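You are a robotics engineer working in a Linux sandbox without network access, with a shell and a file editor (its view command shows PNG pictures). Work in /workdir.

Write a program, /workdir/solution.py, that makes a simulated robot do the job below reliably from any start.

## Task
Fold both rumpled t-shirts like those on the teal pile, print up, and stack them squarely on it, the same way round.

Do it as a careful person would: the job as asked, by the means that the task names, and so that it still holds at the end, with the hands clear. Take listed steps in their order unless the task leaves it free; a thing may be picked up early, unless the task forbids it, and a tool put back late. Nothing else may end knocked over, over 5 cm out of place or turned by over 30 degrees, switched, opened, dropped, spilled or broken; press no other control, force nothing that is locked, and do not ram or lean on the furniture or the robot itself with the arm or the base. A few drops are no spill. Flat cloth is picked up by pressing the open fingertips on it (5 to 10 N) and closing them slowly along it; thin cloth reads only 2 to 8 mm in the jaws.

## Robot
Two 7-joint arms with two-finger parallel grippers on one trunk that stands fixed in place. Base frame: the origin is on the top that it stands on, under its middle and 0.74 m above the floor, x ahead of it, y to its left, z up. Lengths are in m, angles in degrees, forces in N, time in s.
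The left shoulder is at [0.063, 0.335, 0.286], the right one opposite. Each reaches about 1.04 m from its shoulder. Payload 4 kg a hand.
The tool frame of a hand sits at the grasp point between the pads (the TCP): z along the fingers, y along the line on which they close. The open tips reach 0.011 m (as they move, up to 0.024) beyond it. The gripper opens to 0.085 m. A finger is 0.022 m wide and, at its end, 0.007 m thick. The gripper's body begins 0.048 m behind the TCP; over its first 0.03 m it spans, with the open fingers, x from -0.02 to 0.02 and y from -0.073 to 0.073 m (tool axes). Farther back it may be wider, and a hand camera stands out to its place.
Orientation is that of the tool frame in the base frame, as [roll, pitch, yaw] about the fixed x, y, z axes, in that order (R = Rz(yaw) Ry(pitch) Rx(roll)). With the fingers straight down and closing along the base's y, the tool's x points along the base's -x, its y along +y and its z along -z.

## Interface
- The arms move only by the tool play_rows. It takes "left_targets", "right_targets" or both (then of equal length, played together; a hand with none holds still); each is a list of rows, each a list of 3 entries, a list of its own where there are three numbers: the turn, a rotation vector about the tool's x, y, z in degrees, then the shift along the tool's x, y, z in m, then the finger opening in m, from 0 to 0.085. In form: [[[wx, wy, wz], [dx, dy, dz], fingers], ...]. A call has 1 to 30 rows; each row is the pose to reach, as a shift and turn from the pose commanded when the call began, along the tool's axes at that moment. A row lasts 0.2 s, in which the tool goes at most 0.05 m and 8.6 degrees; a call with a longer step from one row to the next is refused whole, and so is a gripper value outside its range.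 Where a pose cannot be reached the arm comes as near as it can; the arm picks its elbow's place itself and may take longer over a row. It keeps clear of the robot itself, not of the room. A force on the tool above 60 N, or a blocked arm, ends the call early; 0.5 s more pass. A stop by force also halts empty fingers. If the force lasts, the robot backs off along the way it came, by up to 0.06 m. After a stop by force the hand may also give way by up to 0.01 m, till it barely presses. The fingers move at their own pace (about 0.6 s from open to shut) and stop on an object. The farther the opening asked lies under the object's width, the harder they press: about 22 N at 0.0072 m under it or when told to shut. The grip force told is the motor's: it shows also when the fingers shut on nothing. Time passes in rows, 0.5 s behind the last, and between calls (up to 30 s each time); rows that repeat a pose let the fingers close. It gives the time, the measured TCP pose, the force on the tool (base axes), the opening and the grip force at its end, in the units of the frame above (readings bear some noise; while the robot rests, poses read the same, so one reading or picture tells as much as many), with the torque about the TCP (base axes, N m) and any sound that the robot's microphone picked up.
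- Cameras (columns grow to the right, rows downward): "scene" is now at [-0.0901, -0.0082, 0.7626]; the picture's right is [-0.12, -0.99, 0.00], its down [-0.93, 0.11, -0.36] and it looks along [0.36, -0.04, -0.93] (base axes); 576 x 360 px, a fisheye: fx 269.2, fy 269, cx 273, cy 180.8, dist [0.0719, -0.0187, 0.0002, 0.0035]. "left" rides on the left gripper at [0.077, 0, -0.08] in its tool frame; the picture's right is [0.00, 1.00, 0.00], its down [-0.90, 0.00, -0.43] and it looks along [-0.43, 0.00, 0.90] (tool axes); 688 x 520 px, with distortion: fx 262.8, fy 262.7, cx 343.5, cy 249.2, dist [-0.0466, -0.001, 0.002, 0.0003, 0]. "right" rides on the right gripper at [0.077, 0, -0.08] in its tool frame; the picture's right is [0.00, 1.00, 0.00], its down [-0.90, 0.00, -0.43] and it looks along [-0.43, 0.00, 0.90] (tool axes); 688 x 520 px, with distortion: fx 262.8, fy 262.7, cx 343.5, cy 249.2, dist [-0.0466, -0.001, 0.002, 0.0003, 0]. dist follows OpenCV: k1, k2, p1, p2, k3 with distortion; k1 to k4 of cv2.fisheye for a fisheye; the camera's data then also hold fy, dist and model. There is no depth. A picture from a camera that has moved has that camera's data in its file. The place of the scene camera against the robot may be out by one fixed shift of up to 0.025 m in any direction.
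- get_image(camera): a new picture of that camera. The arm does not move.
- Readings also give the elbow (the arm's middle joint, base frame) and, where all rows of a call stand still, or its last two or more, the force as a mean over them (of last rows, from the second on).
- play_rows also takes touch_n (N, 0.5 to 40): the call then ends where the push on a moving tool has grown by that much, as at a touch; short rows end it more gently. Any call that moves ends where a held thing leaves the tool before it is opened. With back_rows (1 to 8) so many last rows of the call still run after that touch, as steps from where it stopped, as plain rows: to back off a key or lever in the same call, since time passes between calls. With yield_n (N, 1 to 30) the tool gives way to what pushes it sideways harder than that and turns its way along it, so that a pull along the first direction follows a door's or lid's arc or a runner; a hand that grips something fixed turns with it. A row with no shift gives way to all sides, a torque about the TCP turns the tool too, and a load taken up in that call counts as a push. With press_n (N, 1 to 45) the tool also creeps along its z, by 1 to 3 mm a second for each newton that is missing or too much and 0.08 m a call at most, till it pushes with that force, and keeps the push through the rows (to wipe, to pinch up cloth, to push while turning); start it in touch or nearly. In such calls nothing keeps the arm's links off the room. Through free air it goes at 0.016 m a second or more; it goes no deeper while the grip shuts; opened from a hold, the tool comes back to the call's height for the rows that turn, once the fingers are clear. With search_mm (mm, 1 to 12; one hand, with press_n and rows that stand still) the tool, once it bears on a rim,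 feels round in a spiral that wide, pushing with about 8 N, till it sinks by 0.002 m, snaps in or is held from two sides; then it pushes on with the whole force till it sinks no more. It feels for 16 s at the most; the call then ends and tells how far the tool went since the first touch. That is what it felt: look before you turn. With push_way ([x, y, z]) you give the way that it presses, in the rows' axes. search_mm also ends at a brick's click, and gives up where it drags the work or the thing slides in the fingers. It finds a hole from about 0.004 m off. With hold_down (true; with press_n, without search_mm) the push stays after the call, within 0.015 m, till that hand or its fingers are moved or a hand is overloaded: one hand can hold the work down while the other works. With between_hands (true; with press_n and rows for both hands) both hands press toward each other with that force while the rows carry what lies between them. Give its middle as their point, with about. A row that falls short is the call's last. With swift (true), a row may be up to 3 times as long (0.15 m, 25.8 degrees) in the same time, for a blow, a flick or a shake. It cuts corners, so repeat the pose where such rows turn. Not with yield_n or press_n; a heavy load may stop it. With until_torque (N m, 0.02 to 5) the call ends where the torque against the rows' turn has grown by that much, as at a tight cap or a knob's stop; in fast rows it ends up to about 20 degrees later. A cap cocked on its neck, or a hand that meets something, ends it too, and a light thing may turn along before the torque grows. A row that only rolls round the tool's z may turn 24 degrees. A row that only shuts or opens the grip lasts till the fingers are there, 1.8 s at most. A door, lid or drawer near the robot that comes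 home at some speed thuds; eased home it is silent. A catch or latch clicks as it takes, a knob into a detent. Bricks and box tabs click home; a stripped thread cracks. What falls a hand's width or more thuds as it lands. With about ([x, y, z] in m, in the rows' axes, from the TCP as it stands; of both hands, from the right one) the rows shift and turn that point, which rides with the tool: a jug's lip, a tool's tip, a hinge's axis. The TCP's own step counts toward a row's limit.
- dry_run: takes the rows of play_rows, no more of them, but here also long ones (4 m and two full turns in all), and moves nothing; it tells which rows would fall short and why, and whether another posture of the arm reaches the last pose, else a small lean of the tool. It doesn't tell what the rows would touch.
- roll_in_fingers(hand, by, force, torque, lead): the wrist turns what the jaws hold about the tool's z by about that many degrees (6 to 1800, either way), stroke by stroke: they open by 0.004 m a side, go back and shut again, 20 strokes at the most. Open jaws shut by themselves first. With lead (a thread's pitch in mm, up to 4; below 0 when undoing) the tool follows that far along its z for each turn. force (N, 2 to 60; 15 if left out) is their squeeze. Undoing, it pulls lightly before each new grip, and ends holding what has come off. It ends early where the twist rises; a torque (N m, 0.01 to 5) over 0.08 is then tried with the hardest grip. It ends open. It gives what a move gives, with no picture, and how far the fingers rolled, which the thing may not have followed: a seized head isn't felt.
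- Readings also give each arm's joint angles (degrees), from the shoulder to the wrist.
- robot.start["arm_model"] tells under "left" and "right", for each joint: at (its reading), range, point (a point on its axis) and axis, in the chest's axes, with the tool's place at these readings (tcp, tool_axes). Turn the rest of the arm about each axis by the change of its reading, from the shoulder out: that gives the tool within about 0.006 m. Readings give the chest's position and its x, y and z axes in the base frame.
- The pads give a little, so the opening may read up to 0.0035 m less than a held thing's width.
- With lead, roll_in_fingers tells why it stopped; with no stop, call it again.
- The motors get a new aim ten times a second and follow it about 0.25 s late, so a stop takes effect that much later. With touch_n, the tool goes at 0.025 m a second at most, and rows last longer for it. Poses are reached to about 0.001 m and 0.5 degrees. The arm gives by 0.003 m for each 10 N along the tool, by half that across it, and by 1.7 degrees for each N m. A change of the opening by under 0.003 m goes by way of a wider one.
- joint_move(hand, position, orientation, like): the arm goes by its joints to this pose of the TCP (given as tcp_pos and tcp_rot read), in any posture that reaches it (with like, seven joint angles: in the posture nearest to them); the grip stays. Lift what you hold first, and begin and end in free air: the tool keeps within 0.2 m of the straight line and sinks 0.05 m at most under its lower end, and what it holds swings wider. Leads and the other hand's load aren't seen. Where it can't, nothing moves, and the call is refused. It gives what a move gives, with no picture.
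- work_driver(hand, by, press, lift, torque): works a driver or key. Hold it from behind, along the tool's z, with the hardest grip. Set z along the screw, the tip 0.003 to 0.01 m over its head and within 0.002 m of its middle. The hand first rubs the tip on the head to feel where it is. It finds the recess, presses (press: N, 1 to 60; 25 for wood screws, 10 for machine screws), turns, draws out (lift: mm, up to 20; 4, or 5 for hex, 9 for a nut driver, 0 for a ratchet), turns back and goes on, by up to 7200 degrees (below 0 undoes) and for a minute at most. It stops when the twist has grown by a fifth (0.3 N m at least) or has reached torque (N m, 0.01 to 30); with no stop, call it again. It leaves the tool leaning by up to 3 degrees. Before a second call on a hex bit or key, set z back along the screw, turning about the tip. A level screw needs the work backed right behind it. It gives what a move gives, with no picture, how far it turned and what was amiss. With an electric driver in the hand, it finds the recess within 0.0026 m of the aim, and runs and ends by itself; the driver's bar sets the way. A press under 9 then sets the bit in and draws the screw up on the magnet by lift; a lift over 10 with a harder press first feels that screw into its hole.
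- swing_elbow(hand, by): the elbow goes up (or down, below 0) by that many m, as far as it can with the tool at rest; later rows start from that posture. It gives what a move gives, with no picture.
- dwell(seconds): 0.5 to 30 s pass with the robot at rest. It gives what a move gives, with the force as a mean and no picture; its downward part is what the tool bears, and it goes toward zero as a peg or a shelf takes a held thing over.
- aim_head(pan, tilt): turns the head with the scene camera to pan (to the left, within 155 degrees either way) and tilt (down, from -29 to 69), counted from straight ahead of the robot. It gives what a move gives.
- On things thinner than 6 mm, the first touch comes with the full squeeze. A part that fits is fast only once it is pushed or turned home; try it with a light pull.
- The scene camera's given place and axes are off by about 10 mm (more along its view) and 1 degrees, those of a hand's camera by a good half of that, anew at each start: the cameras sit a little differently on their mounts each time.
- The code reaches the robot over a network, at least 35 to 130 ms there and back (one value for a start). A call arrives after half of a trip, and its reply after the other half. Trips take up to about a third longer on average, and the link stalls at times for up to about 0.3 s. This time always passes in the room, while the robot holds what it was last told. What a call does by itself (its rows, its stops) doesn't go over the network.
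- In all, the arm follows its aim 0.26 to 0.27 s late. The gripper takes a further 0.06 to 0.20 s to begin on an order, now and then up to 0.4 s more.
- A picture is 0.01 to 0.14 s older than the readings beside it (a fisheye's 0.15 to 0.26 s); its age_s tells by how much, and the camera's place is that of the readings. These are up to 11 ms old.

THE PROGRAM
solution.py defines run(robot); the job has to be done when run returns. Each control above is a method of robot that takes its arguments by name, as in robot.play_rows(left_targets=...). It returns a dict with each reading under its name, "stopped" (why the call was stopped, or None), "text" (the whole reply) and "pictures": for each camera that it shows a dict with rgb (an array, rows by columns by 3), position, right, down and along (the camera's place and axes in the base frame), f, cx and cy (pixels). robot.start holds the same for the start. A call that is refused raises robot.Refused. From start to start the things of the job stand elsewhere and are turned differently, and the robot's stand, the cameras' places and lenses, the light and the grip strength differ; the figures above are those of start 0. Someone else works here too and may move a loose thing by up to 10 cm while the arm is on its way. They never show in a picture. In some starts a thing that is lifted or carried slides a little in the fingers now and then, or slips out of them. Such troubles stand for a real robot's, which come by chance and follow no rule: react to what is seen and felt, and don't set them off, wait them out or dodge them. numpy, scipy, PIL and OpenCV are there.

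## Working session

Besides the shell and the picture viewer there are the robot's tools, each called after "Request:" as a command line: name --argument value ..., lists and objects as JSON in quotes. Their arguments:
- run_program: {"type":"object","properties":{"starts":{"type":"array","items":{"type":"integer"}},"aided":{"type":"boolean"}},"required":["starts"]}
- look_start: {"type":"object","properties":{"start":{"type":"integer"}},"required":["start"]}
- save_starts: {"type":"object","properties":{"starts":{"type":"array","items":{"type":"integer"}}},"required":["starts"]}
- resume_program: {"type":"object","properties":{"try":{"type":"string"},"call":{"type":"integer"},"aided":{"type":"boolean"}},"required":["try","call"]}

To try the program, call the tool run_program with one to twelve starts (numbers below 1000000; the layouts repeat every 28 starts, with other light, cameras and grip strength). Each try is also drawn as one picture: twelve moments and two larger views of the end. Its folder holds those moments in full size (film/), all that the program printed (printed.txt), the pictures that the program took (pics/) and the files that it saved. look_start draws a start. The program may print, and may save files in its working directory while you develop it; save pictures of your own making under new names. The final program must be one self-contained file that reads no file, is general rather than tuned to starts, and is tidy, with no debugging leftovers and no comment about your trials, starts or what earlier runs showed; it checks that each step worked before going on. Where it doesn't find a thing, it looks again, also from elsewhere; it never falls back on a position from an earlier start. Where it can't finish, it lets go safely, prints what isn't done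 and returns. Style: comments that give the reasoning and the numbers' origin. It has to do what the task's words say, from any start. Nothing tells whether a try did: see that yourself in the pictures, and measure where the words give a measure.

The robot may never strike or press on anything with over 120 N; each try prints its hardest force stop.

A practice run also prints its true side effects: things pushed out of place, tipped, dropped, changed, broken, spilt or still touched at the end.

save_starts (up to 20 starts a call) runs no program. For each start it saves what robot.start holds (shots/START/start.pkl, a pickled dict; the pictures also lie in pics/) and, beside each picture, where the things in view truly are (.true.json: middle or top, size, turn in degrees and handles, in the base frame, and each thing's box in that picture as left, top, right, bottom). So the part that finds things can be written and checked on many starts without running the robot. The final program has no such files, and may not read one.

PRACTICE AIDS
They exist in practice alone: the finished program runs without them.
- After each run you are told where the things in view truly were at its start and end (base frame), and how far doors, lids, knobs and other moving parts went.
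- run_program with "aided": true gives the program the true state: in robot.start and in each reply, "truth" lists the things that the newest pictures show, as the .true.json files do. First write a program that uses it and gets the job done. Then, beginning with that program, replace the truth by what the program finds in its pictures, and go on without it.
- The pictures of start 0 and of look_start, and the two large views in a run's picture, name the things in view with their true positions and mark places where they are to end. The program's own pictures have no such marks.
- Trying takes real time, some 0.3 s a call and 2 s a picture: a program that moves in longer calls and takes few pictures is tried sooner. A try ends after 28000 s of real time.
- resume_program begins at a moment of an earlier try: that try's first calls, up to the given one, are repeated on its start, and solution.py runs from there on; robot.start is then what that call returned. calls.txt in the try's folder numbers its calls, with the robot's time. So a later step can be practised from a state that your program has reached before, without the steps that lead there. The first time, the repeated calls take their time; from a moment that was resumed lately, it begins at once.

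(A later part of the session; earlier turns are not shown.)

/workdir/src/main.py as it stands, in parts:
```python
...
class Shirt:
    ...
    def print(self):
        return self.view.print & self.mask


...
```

View /tmp/a.png

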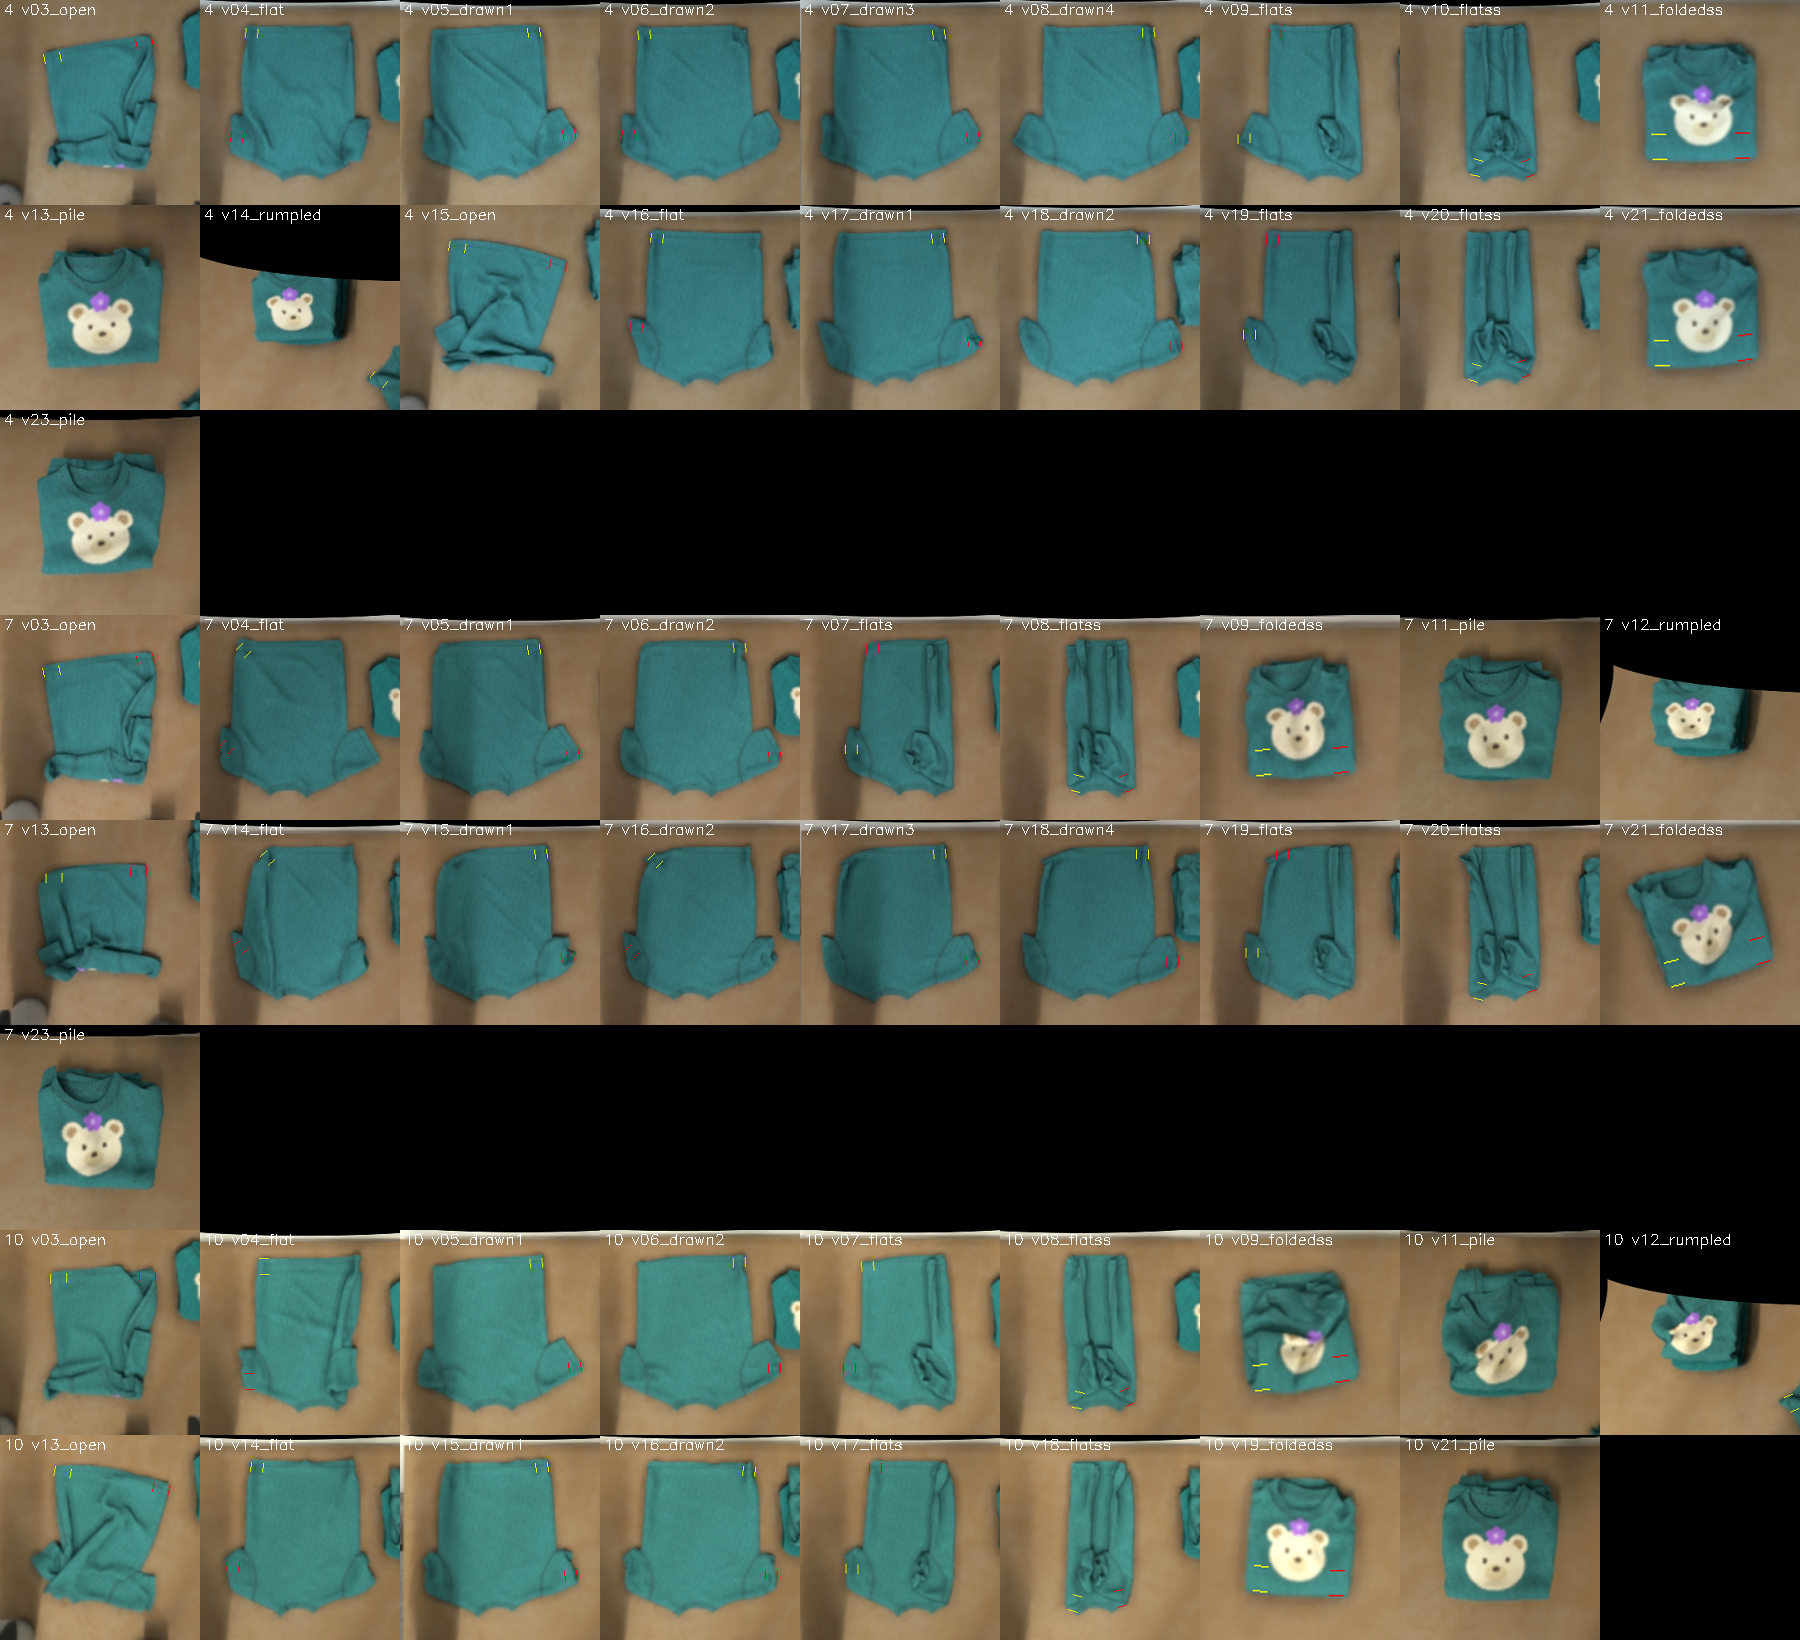

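View /tmp/b.png

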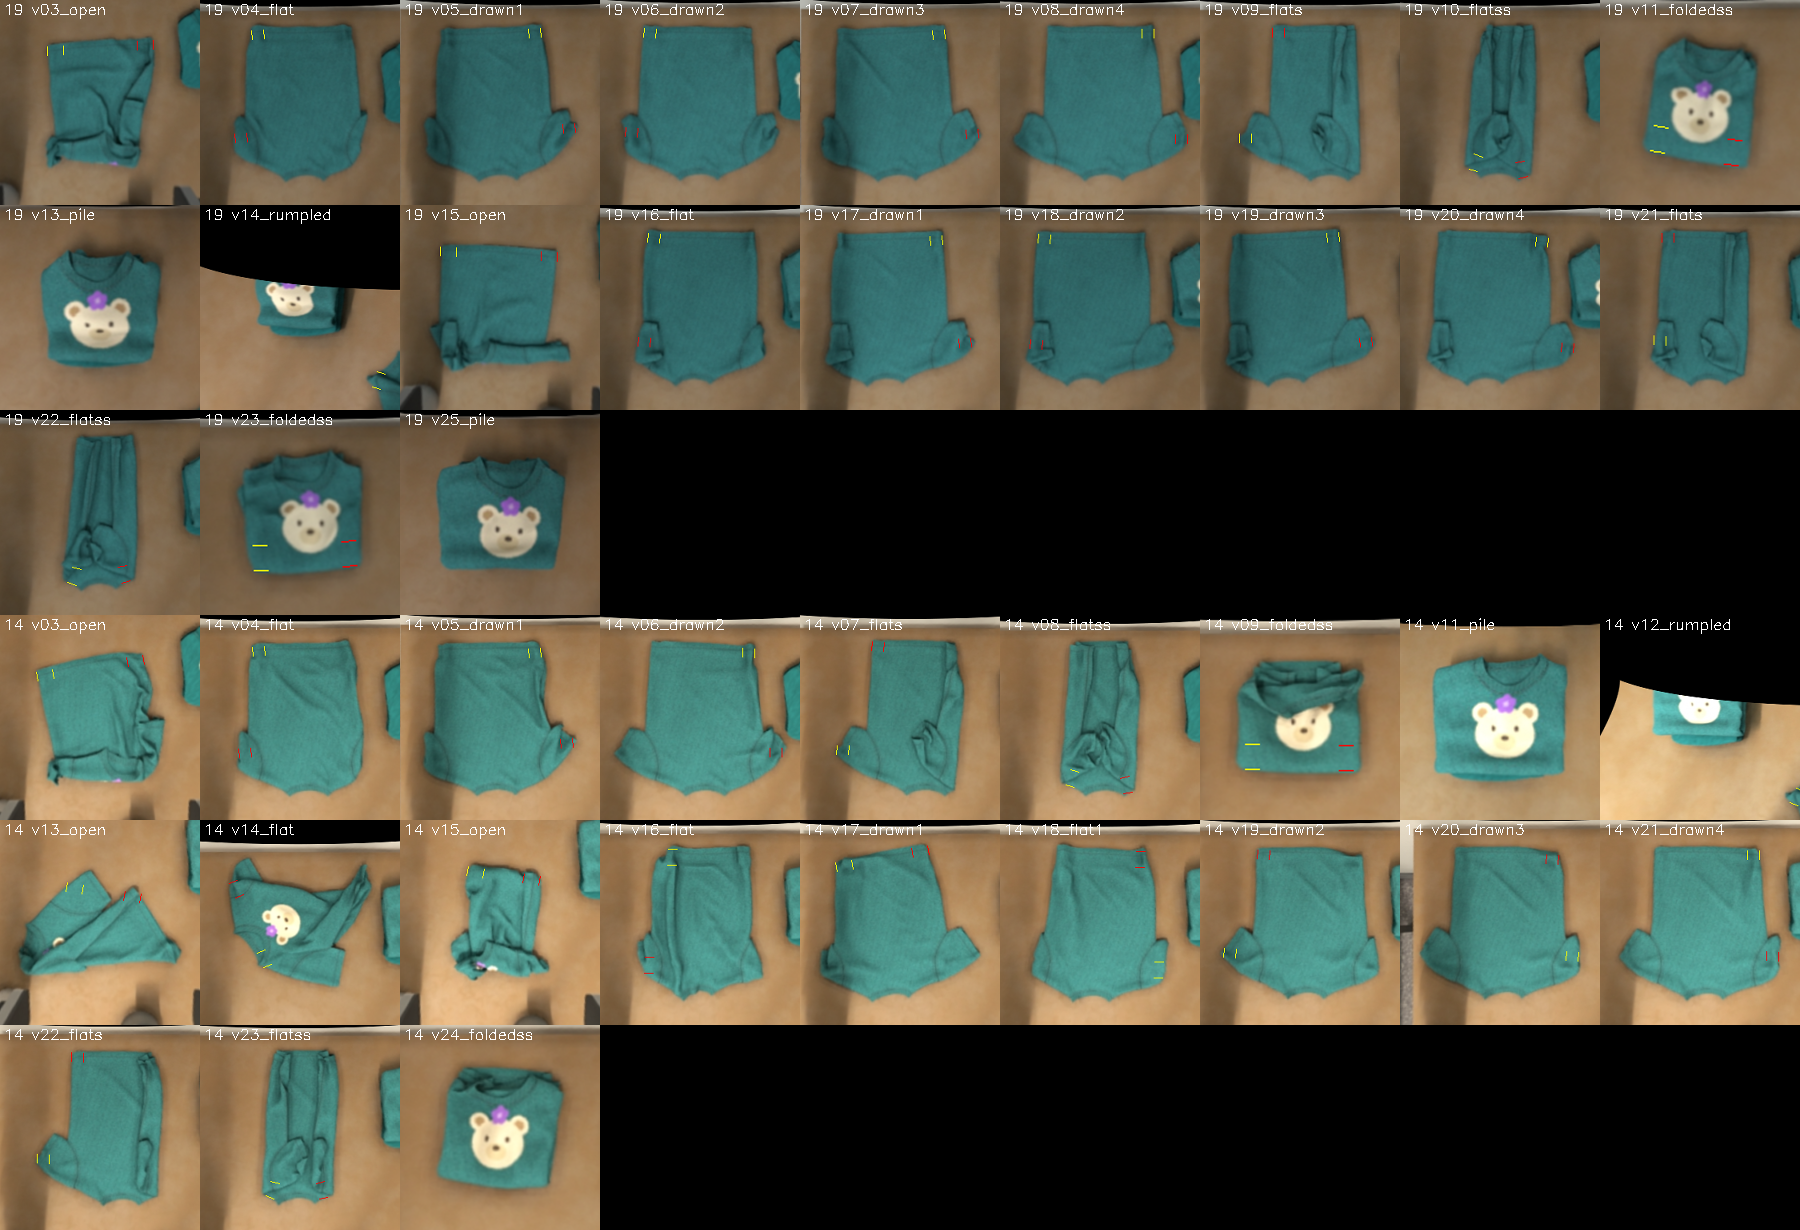

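```bash
cd /workdir && W=440 H=440 python3 dev/sheet.py /tmp/a.png 4 'runs/017_start10/v0[89]*' 'runs/017_start10/v11*' 'runs/017_start10/v21*' 'runs/017_start14/v0[89]*' 'runs/017_start14/v11*' 'runs/017_start14/v23*' 'runs/017_start7/v2[013]*' 'runs/017_start14/v24*' 'runs/017_start19/v1[013]*' 'runs/017_start4/v23*'; python3 - <<'EOF'
import glob,re
for f in sorted(glob.glob('/workdir/runs/01[567]*/log.txt')):
    L=open(f).read().split('\n')
    for i,l in enumerate(L):
        if l.startswith('STEP folded'):
            k=max(j for j in range(i) if L[j].startswith('PINCH'))
            if 'folded' in L[k]: continue
            F=lambda x:re.findall(r'F(\[.*?\]) w=(\S+)',x)
            print(f[14:25].ljust(12),L[k].split(' ',2)[2][:200].split(' w ')[1],'pinch',[a for a,b in F(L[k-1])],'end',F(L[k+1]),re.search(r'print=\S+',l)[0],L[i+1][:48])
EOF
```

```text
015_start0/  [3.7, 5.9] pinch ['[0.4 -0.7 9.1]', '[0.3 0.6 6.7]'] end [('[0.6 0.6 2.7]', '3.7'), ('[-0.3 1.0 2.7]', '5.4')] print=0.0064 FIT [0.488, 0.084, 5.263, 0.186, 0.179] mean [1,
015_start1/  [3.4, 3.9] pinch ['[1.3 1.0 8.6]', '[0.9 1.8 7.4]'] end [('[-0.7 1.2 1.4]', '2.9'), ('[-1.1 0.8 2.1]', '3.9')] print=0.0058 FIT [0.473, 0.084, -0.366, 0.185, 0.17] mean [0,
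015_start12  [4.9, 3.6] pinch ['[0.1 -1.1 7.6]', '[0.7 0.2 7.8]'] end [('[-0.2 0.2 0.8]', '1.5'), ('[0.4 0.3 0.8]', '3.2')] print=0.0046 FIT [0.482, 0.094, 1.636, 0.189, 0.16] mean [0, 
015_start24  [3.1, 4.6] pinch ['[0.7 -0.5 8.2]', '[0.2 0.5 9.3]'] end [('[0.0 -0.2 1.4]', '2.5'), ('[-0.6 0.9 1.1]', '4.6')] print=0.0054 FIT [0.476, 0.07, 6.803, 0.186, 0.184] mean [-1,
015_start5/  [6.2, 8.7] pinch ['[2.2 0.2 6.4]', '[-1.0 0.9 5.5]'] end [('[0.1 -0.7 2.7]', '4.2'), ('[0.2 -0.3 3.0]', '4.0')] print=0.0062 FIT [0.483, 0.114, -2.22, 0.188, 0.199] mean [0,
015_start8/  [3.5, 3.8] pinch ['[0.2 0.0 6.7]', '[0.1 0.7 6.5]'] end [('[-0.5 -0.2 2.1]', '3.4'), ('[-0.5 0.5 2.1]', '3.8')] print=0.0061 FIT [0.49, 0.07, 5.404, 0.189, 0.21] mean [-2, 0
015_start8/  [3.5, 3.8] pinch ['[0.2 0.0 6.7]', '[0.1 0.7 6.5]'] end [('[-0.5 -0.2 2.1]', '3.4'), ('[-0.5 0.5 2.1]', '3.8')] print=0.0061 FIT [0.49, 0.07, 5.597, 0.189, 0.21] mean [-2, 0
015_start9/  [5.1, 3.8] pinch ['[1.2 -0.9 6.3]', '[1.7 2.3 6.4]'] end [('[-0.3 0.3 1.2]', '4.0'), ('[0.0 1.0 1.8]', '3.8')] print=0.0059 FIT [0.431, 0.076, 2.606, 0.185, 0.188] mean [0,
016_start15  [3.0, 4.5] pinch ['[1.7 -1.3 6.6]', '[0.8 0.9 6.6]'] end [('[1.1 -0.3 1.4]', '3.0'), ('[0.4 0.3 1.0]', '4.3')] print=0.0064 FIT [0.5, 0.068, 2.917, 0.184, 0.194] mean [0, 0
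016_start3/  [4.4, 4.3] pinch ['[1.3 -0.1 6.4]', '[0.5 1.7 6.0]'] end [('[0.1 -0.4 1.4]', '2.1'), ('[-1.1 -0.9 3.5]', '4.3')] print=0.0066 FIT [0.485, 0.074, 7.456, 0.186, 0.18] mean [-1,
017_start10  [3.4, 7.8] pinch ['[2.2 -0.5 6.8]', '[1.0 0.4 7.6]'] end [('[-0.4 -1.0 0.2]', '1.4'), ('[-0.2 0.6 1.3]', '4.1')] print=0.0031 FIT [0.475, 0.068, 5.293, 0.183, 0.173] mean [0,
017_start10  [5.4, 6.3] pinch ['[1.1 0.1 8.2]', '[0.7 1.1 7.7]'] end [('[-0.1 -0.9 1.5]', '5.3'), ('[1.0 0.2 2.0]', '4.9')] print=0.0070 FIT [0.479, 0.083, -2.886, 0.185, 0.167] mean [-
017_start14  [5.0, 4.0] pinch ['[0.5 -0.5 7.6]', '[0.4 1.4 5.5]'] end [('[-0.4 0.1 2.7]', '4.2'), ('[0.2 0.6 2.2]', '4.0')] print=0.0044 FIT [0.494, 0.095, 0.038, 0.176, 0.194] mean [-1
017_start14  [4.4, 3.0] pinch ['[0.1 -0.8 7.0]', '[1.3 1.3 6.5]'] end [('[0.0 0.9 2.9]', '4.1'), ('[0.1 0.0 1.7]', '2.9')] print=0.0064 
017_start19  [4.3, 3.9] pinch ['[-0.4 -1.7 9.1]', '[0.3 1.6 6.2]'] end [('[-1.1 -0.7 1.9]', '3.7'), ('[0.0 0.1 2.0]', '3.7')] print=0.0067 FIT [0.473, 0.087, -7.761, 0.183, 0.164] mean [0
017_start19  [4.3, 4.3] pinch ['[-0.5 -0.1 6.5]', '[0.7 1.1 7.5]'] end [('[0.3 0.3 2.4]', '3.8'), ('[0.2 0.8 1.6]', '4.3')] print=0.0066 FIT [0.486, 0.082, 2.804, 0.184, 0.186] mean [-1
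017_start4/  [3.8, 3.7] pinch ['[-0.5 0.1 5.8]', '[1.8 0.7 7.2]'] end [('[-0.5 -1.3 1.2]', '3.5'), ('[0.6 1.1 4.4]', '3.1')] print=0.0065 FIT [0.466, 0.077, 1.353, 0.185, 0.177] mean [0,
017_start4/  [5.3, 4.8] pinch ['[0.2 0.2 6.1]', '[0.9 1.5 6.3]'] end [('[-0.8 0.3 2.5]', '5.2'), ('[-0.1 1.1 2.4]', '4.7')] print=0.0068 FIT [0.478, 0.084, 2.696, 0.186, 0.177] mean [0,
017_start7/  [4.2, 4.4] pinch ['[1.2 0.6 6.9]', '[1.4 1.4 7.5]'] end [('[-0.4 0.6 1.5]', '3.6'), ('[0.0 0.7 2.8]', '4.4')] print=0.0062 FIT [0.48, 0.126, 3.079, 0.184, 0.168] mean [-1,
017_start7/  [4.0, 5.8] pinch ['[1.2 -0.8 8.0]', '[0.2 1.1 7.5]'] end [('[0.3 -0.2 2.2]', '3.1'), ('[-0.5 0.2 2.7]', '3.7')] print=0.0058 FIT [0.478, 0.121, 15.529, 0.184, 0.185] mean [-
```

View /tmp/a.png

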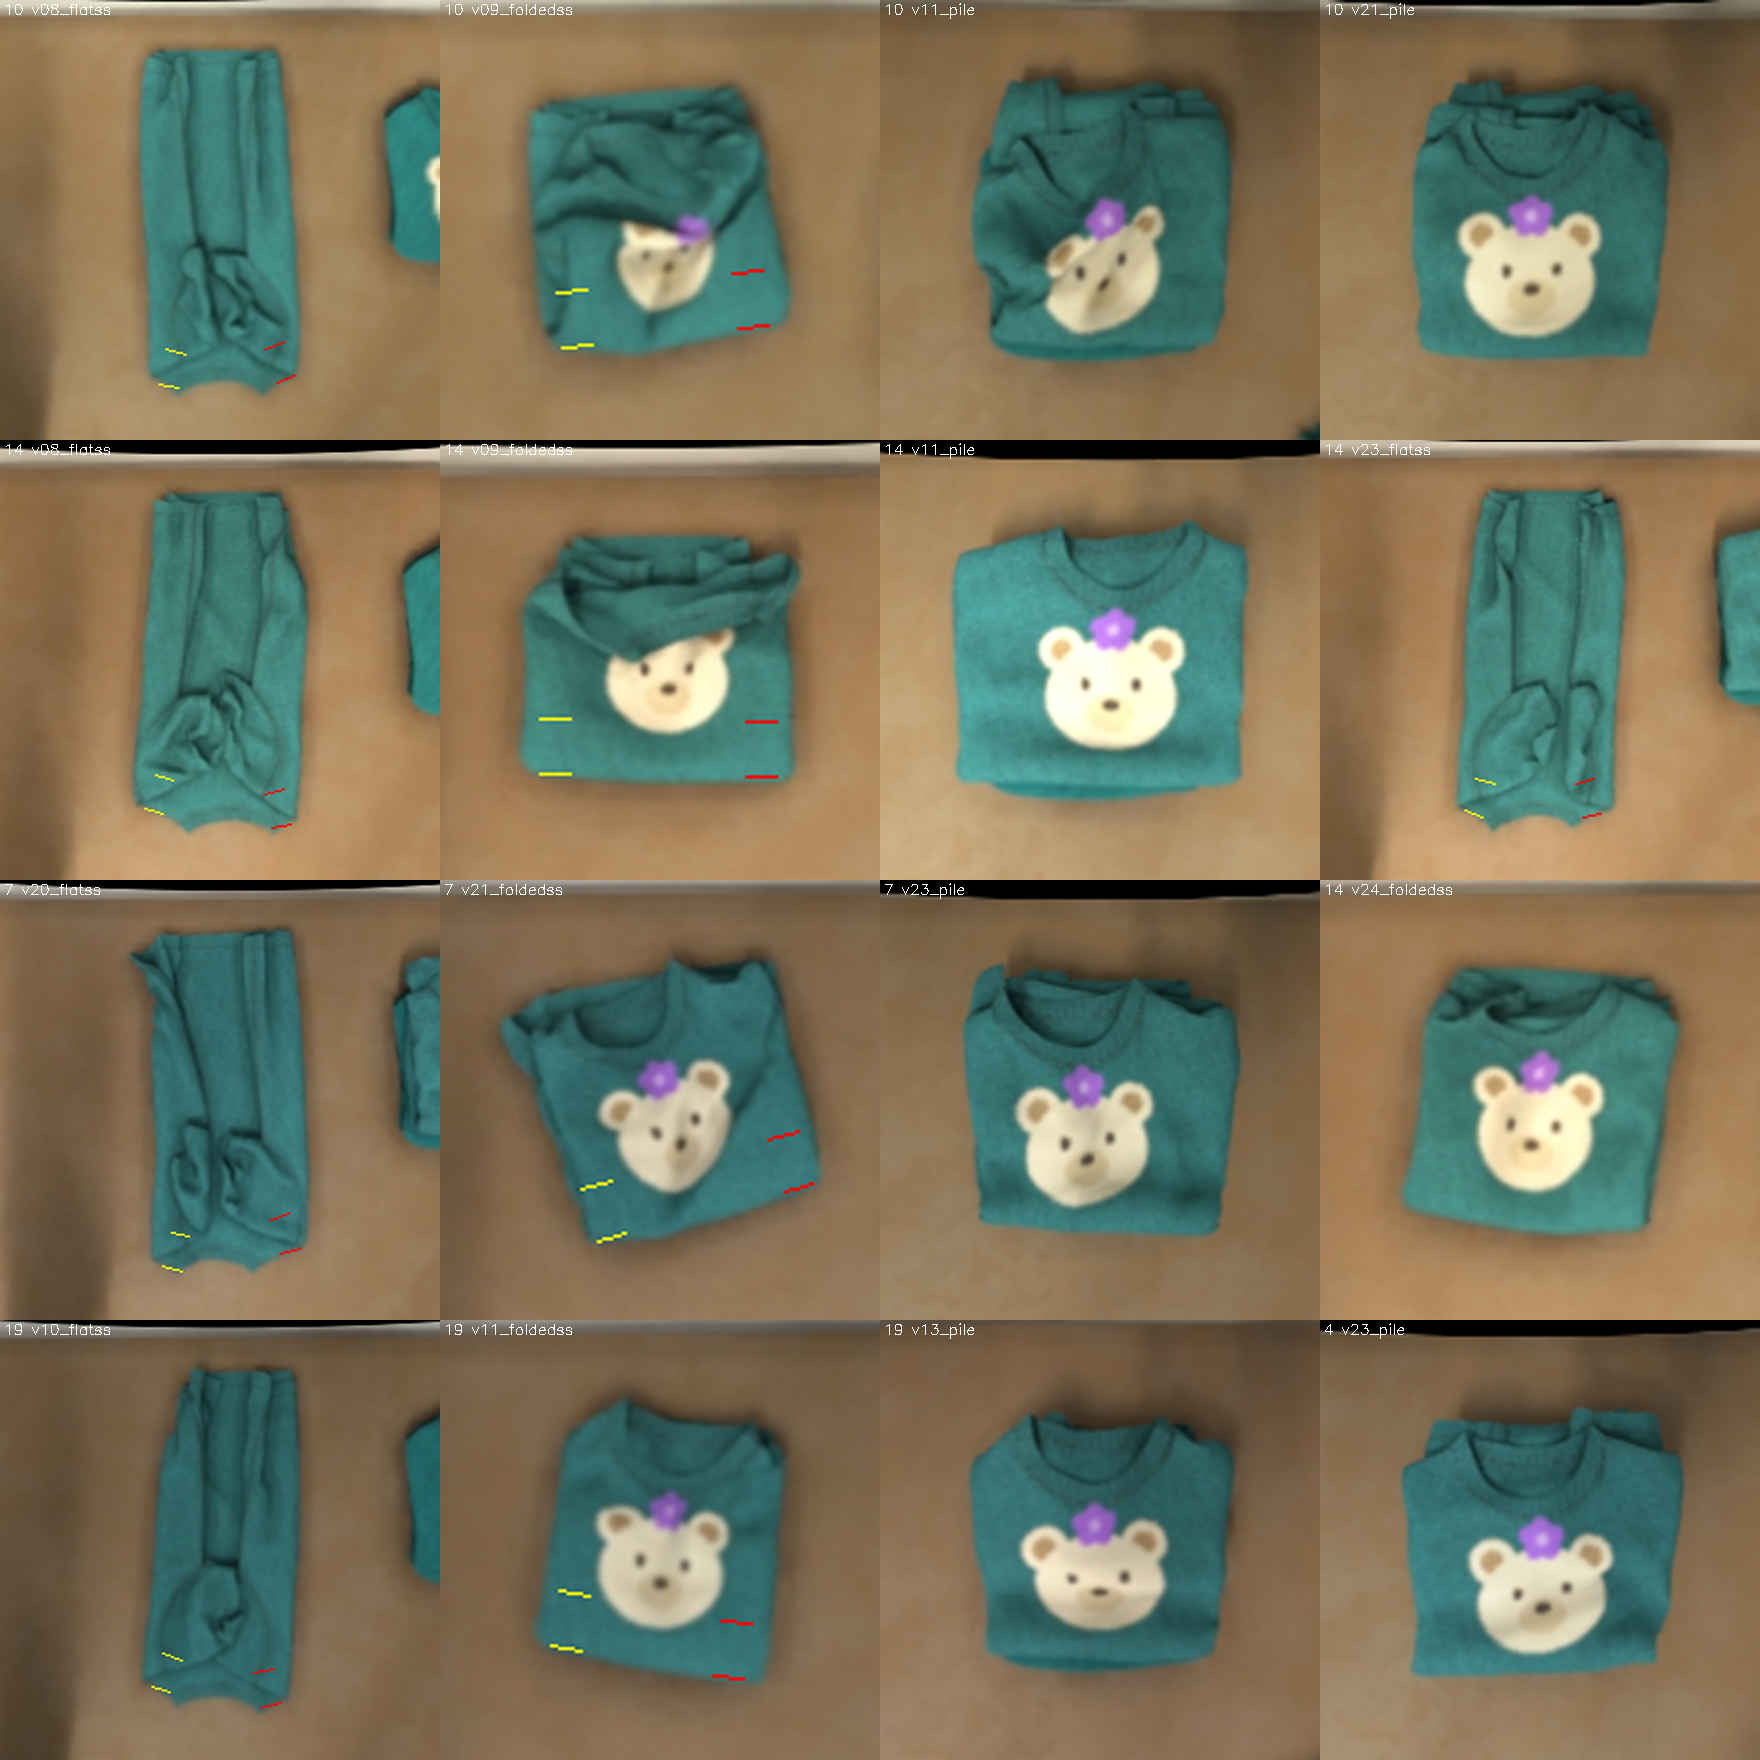

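```bash
cd /workdir; ls; wc -l src/*.py dev/*.py; cat dev/mk.sh; cat dev/exp.py
```

```text
dev
pics
runs
shots
solution.py
src
start0
   320 src/a_arms.py
   215 src/b_see.py
   695 src/c_job.py
  1230 src/main.py
   105 dev/base.py
    30 dev/calsim.py
    36 dev/cam.py
    32 dev/e1.py
     2 dev/exp.py
    86 dev/foot.py
    12 dev/kin.py
    26 dev/mktab.py
    98 dev/mock.py
    22 dev/multi.py
    15 dev/proj.py
    28 dev/replay.py
    36 dev/see.py
    26 dev/sheet.py
    13 dev/show.py
    15 dev/t1.py
    12 dev/t2.py
     8 dev/tab.py
  3062 total
cat src/a_arms.py src/b_see.py src/c_job.py > src/main.py
cat src/main.py dev/foot.py dev/tab.py dev/exp.py > solution.py
DEV={'steps':20}
def setup(robot): pass
```

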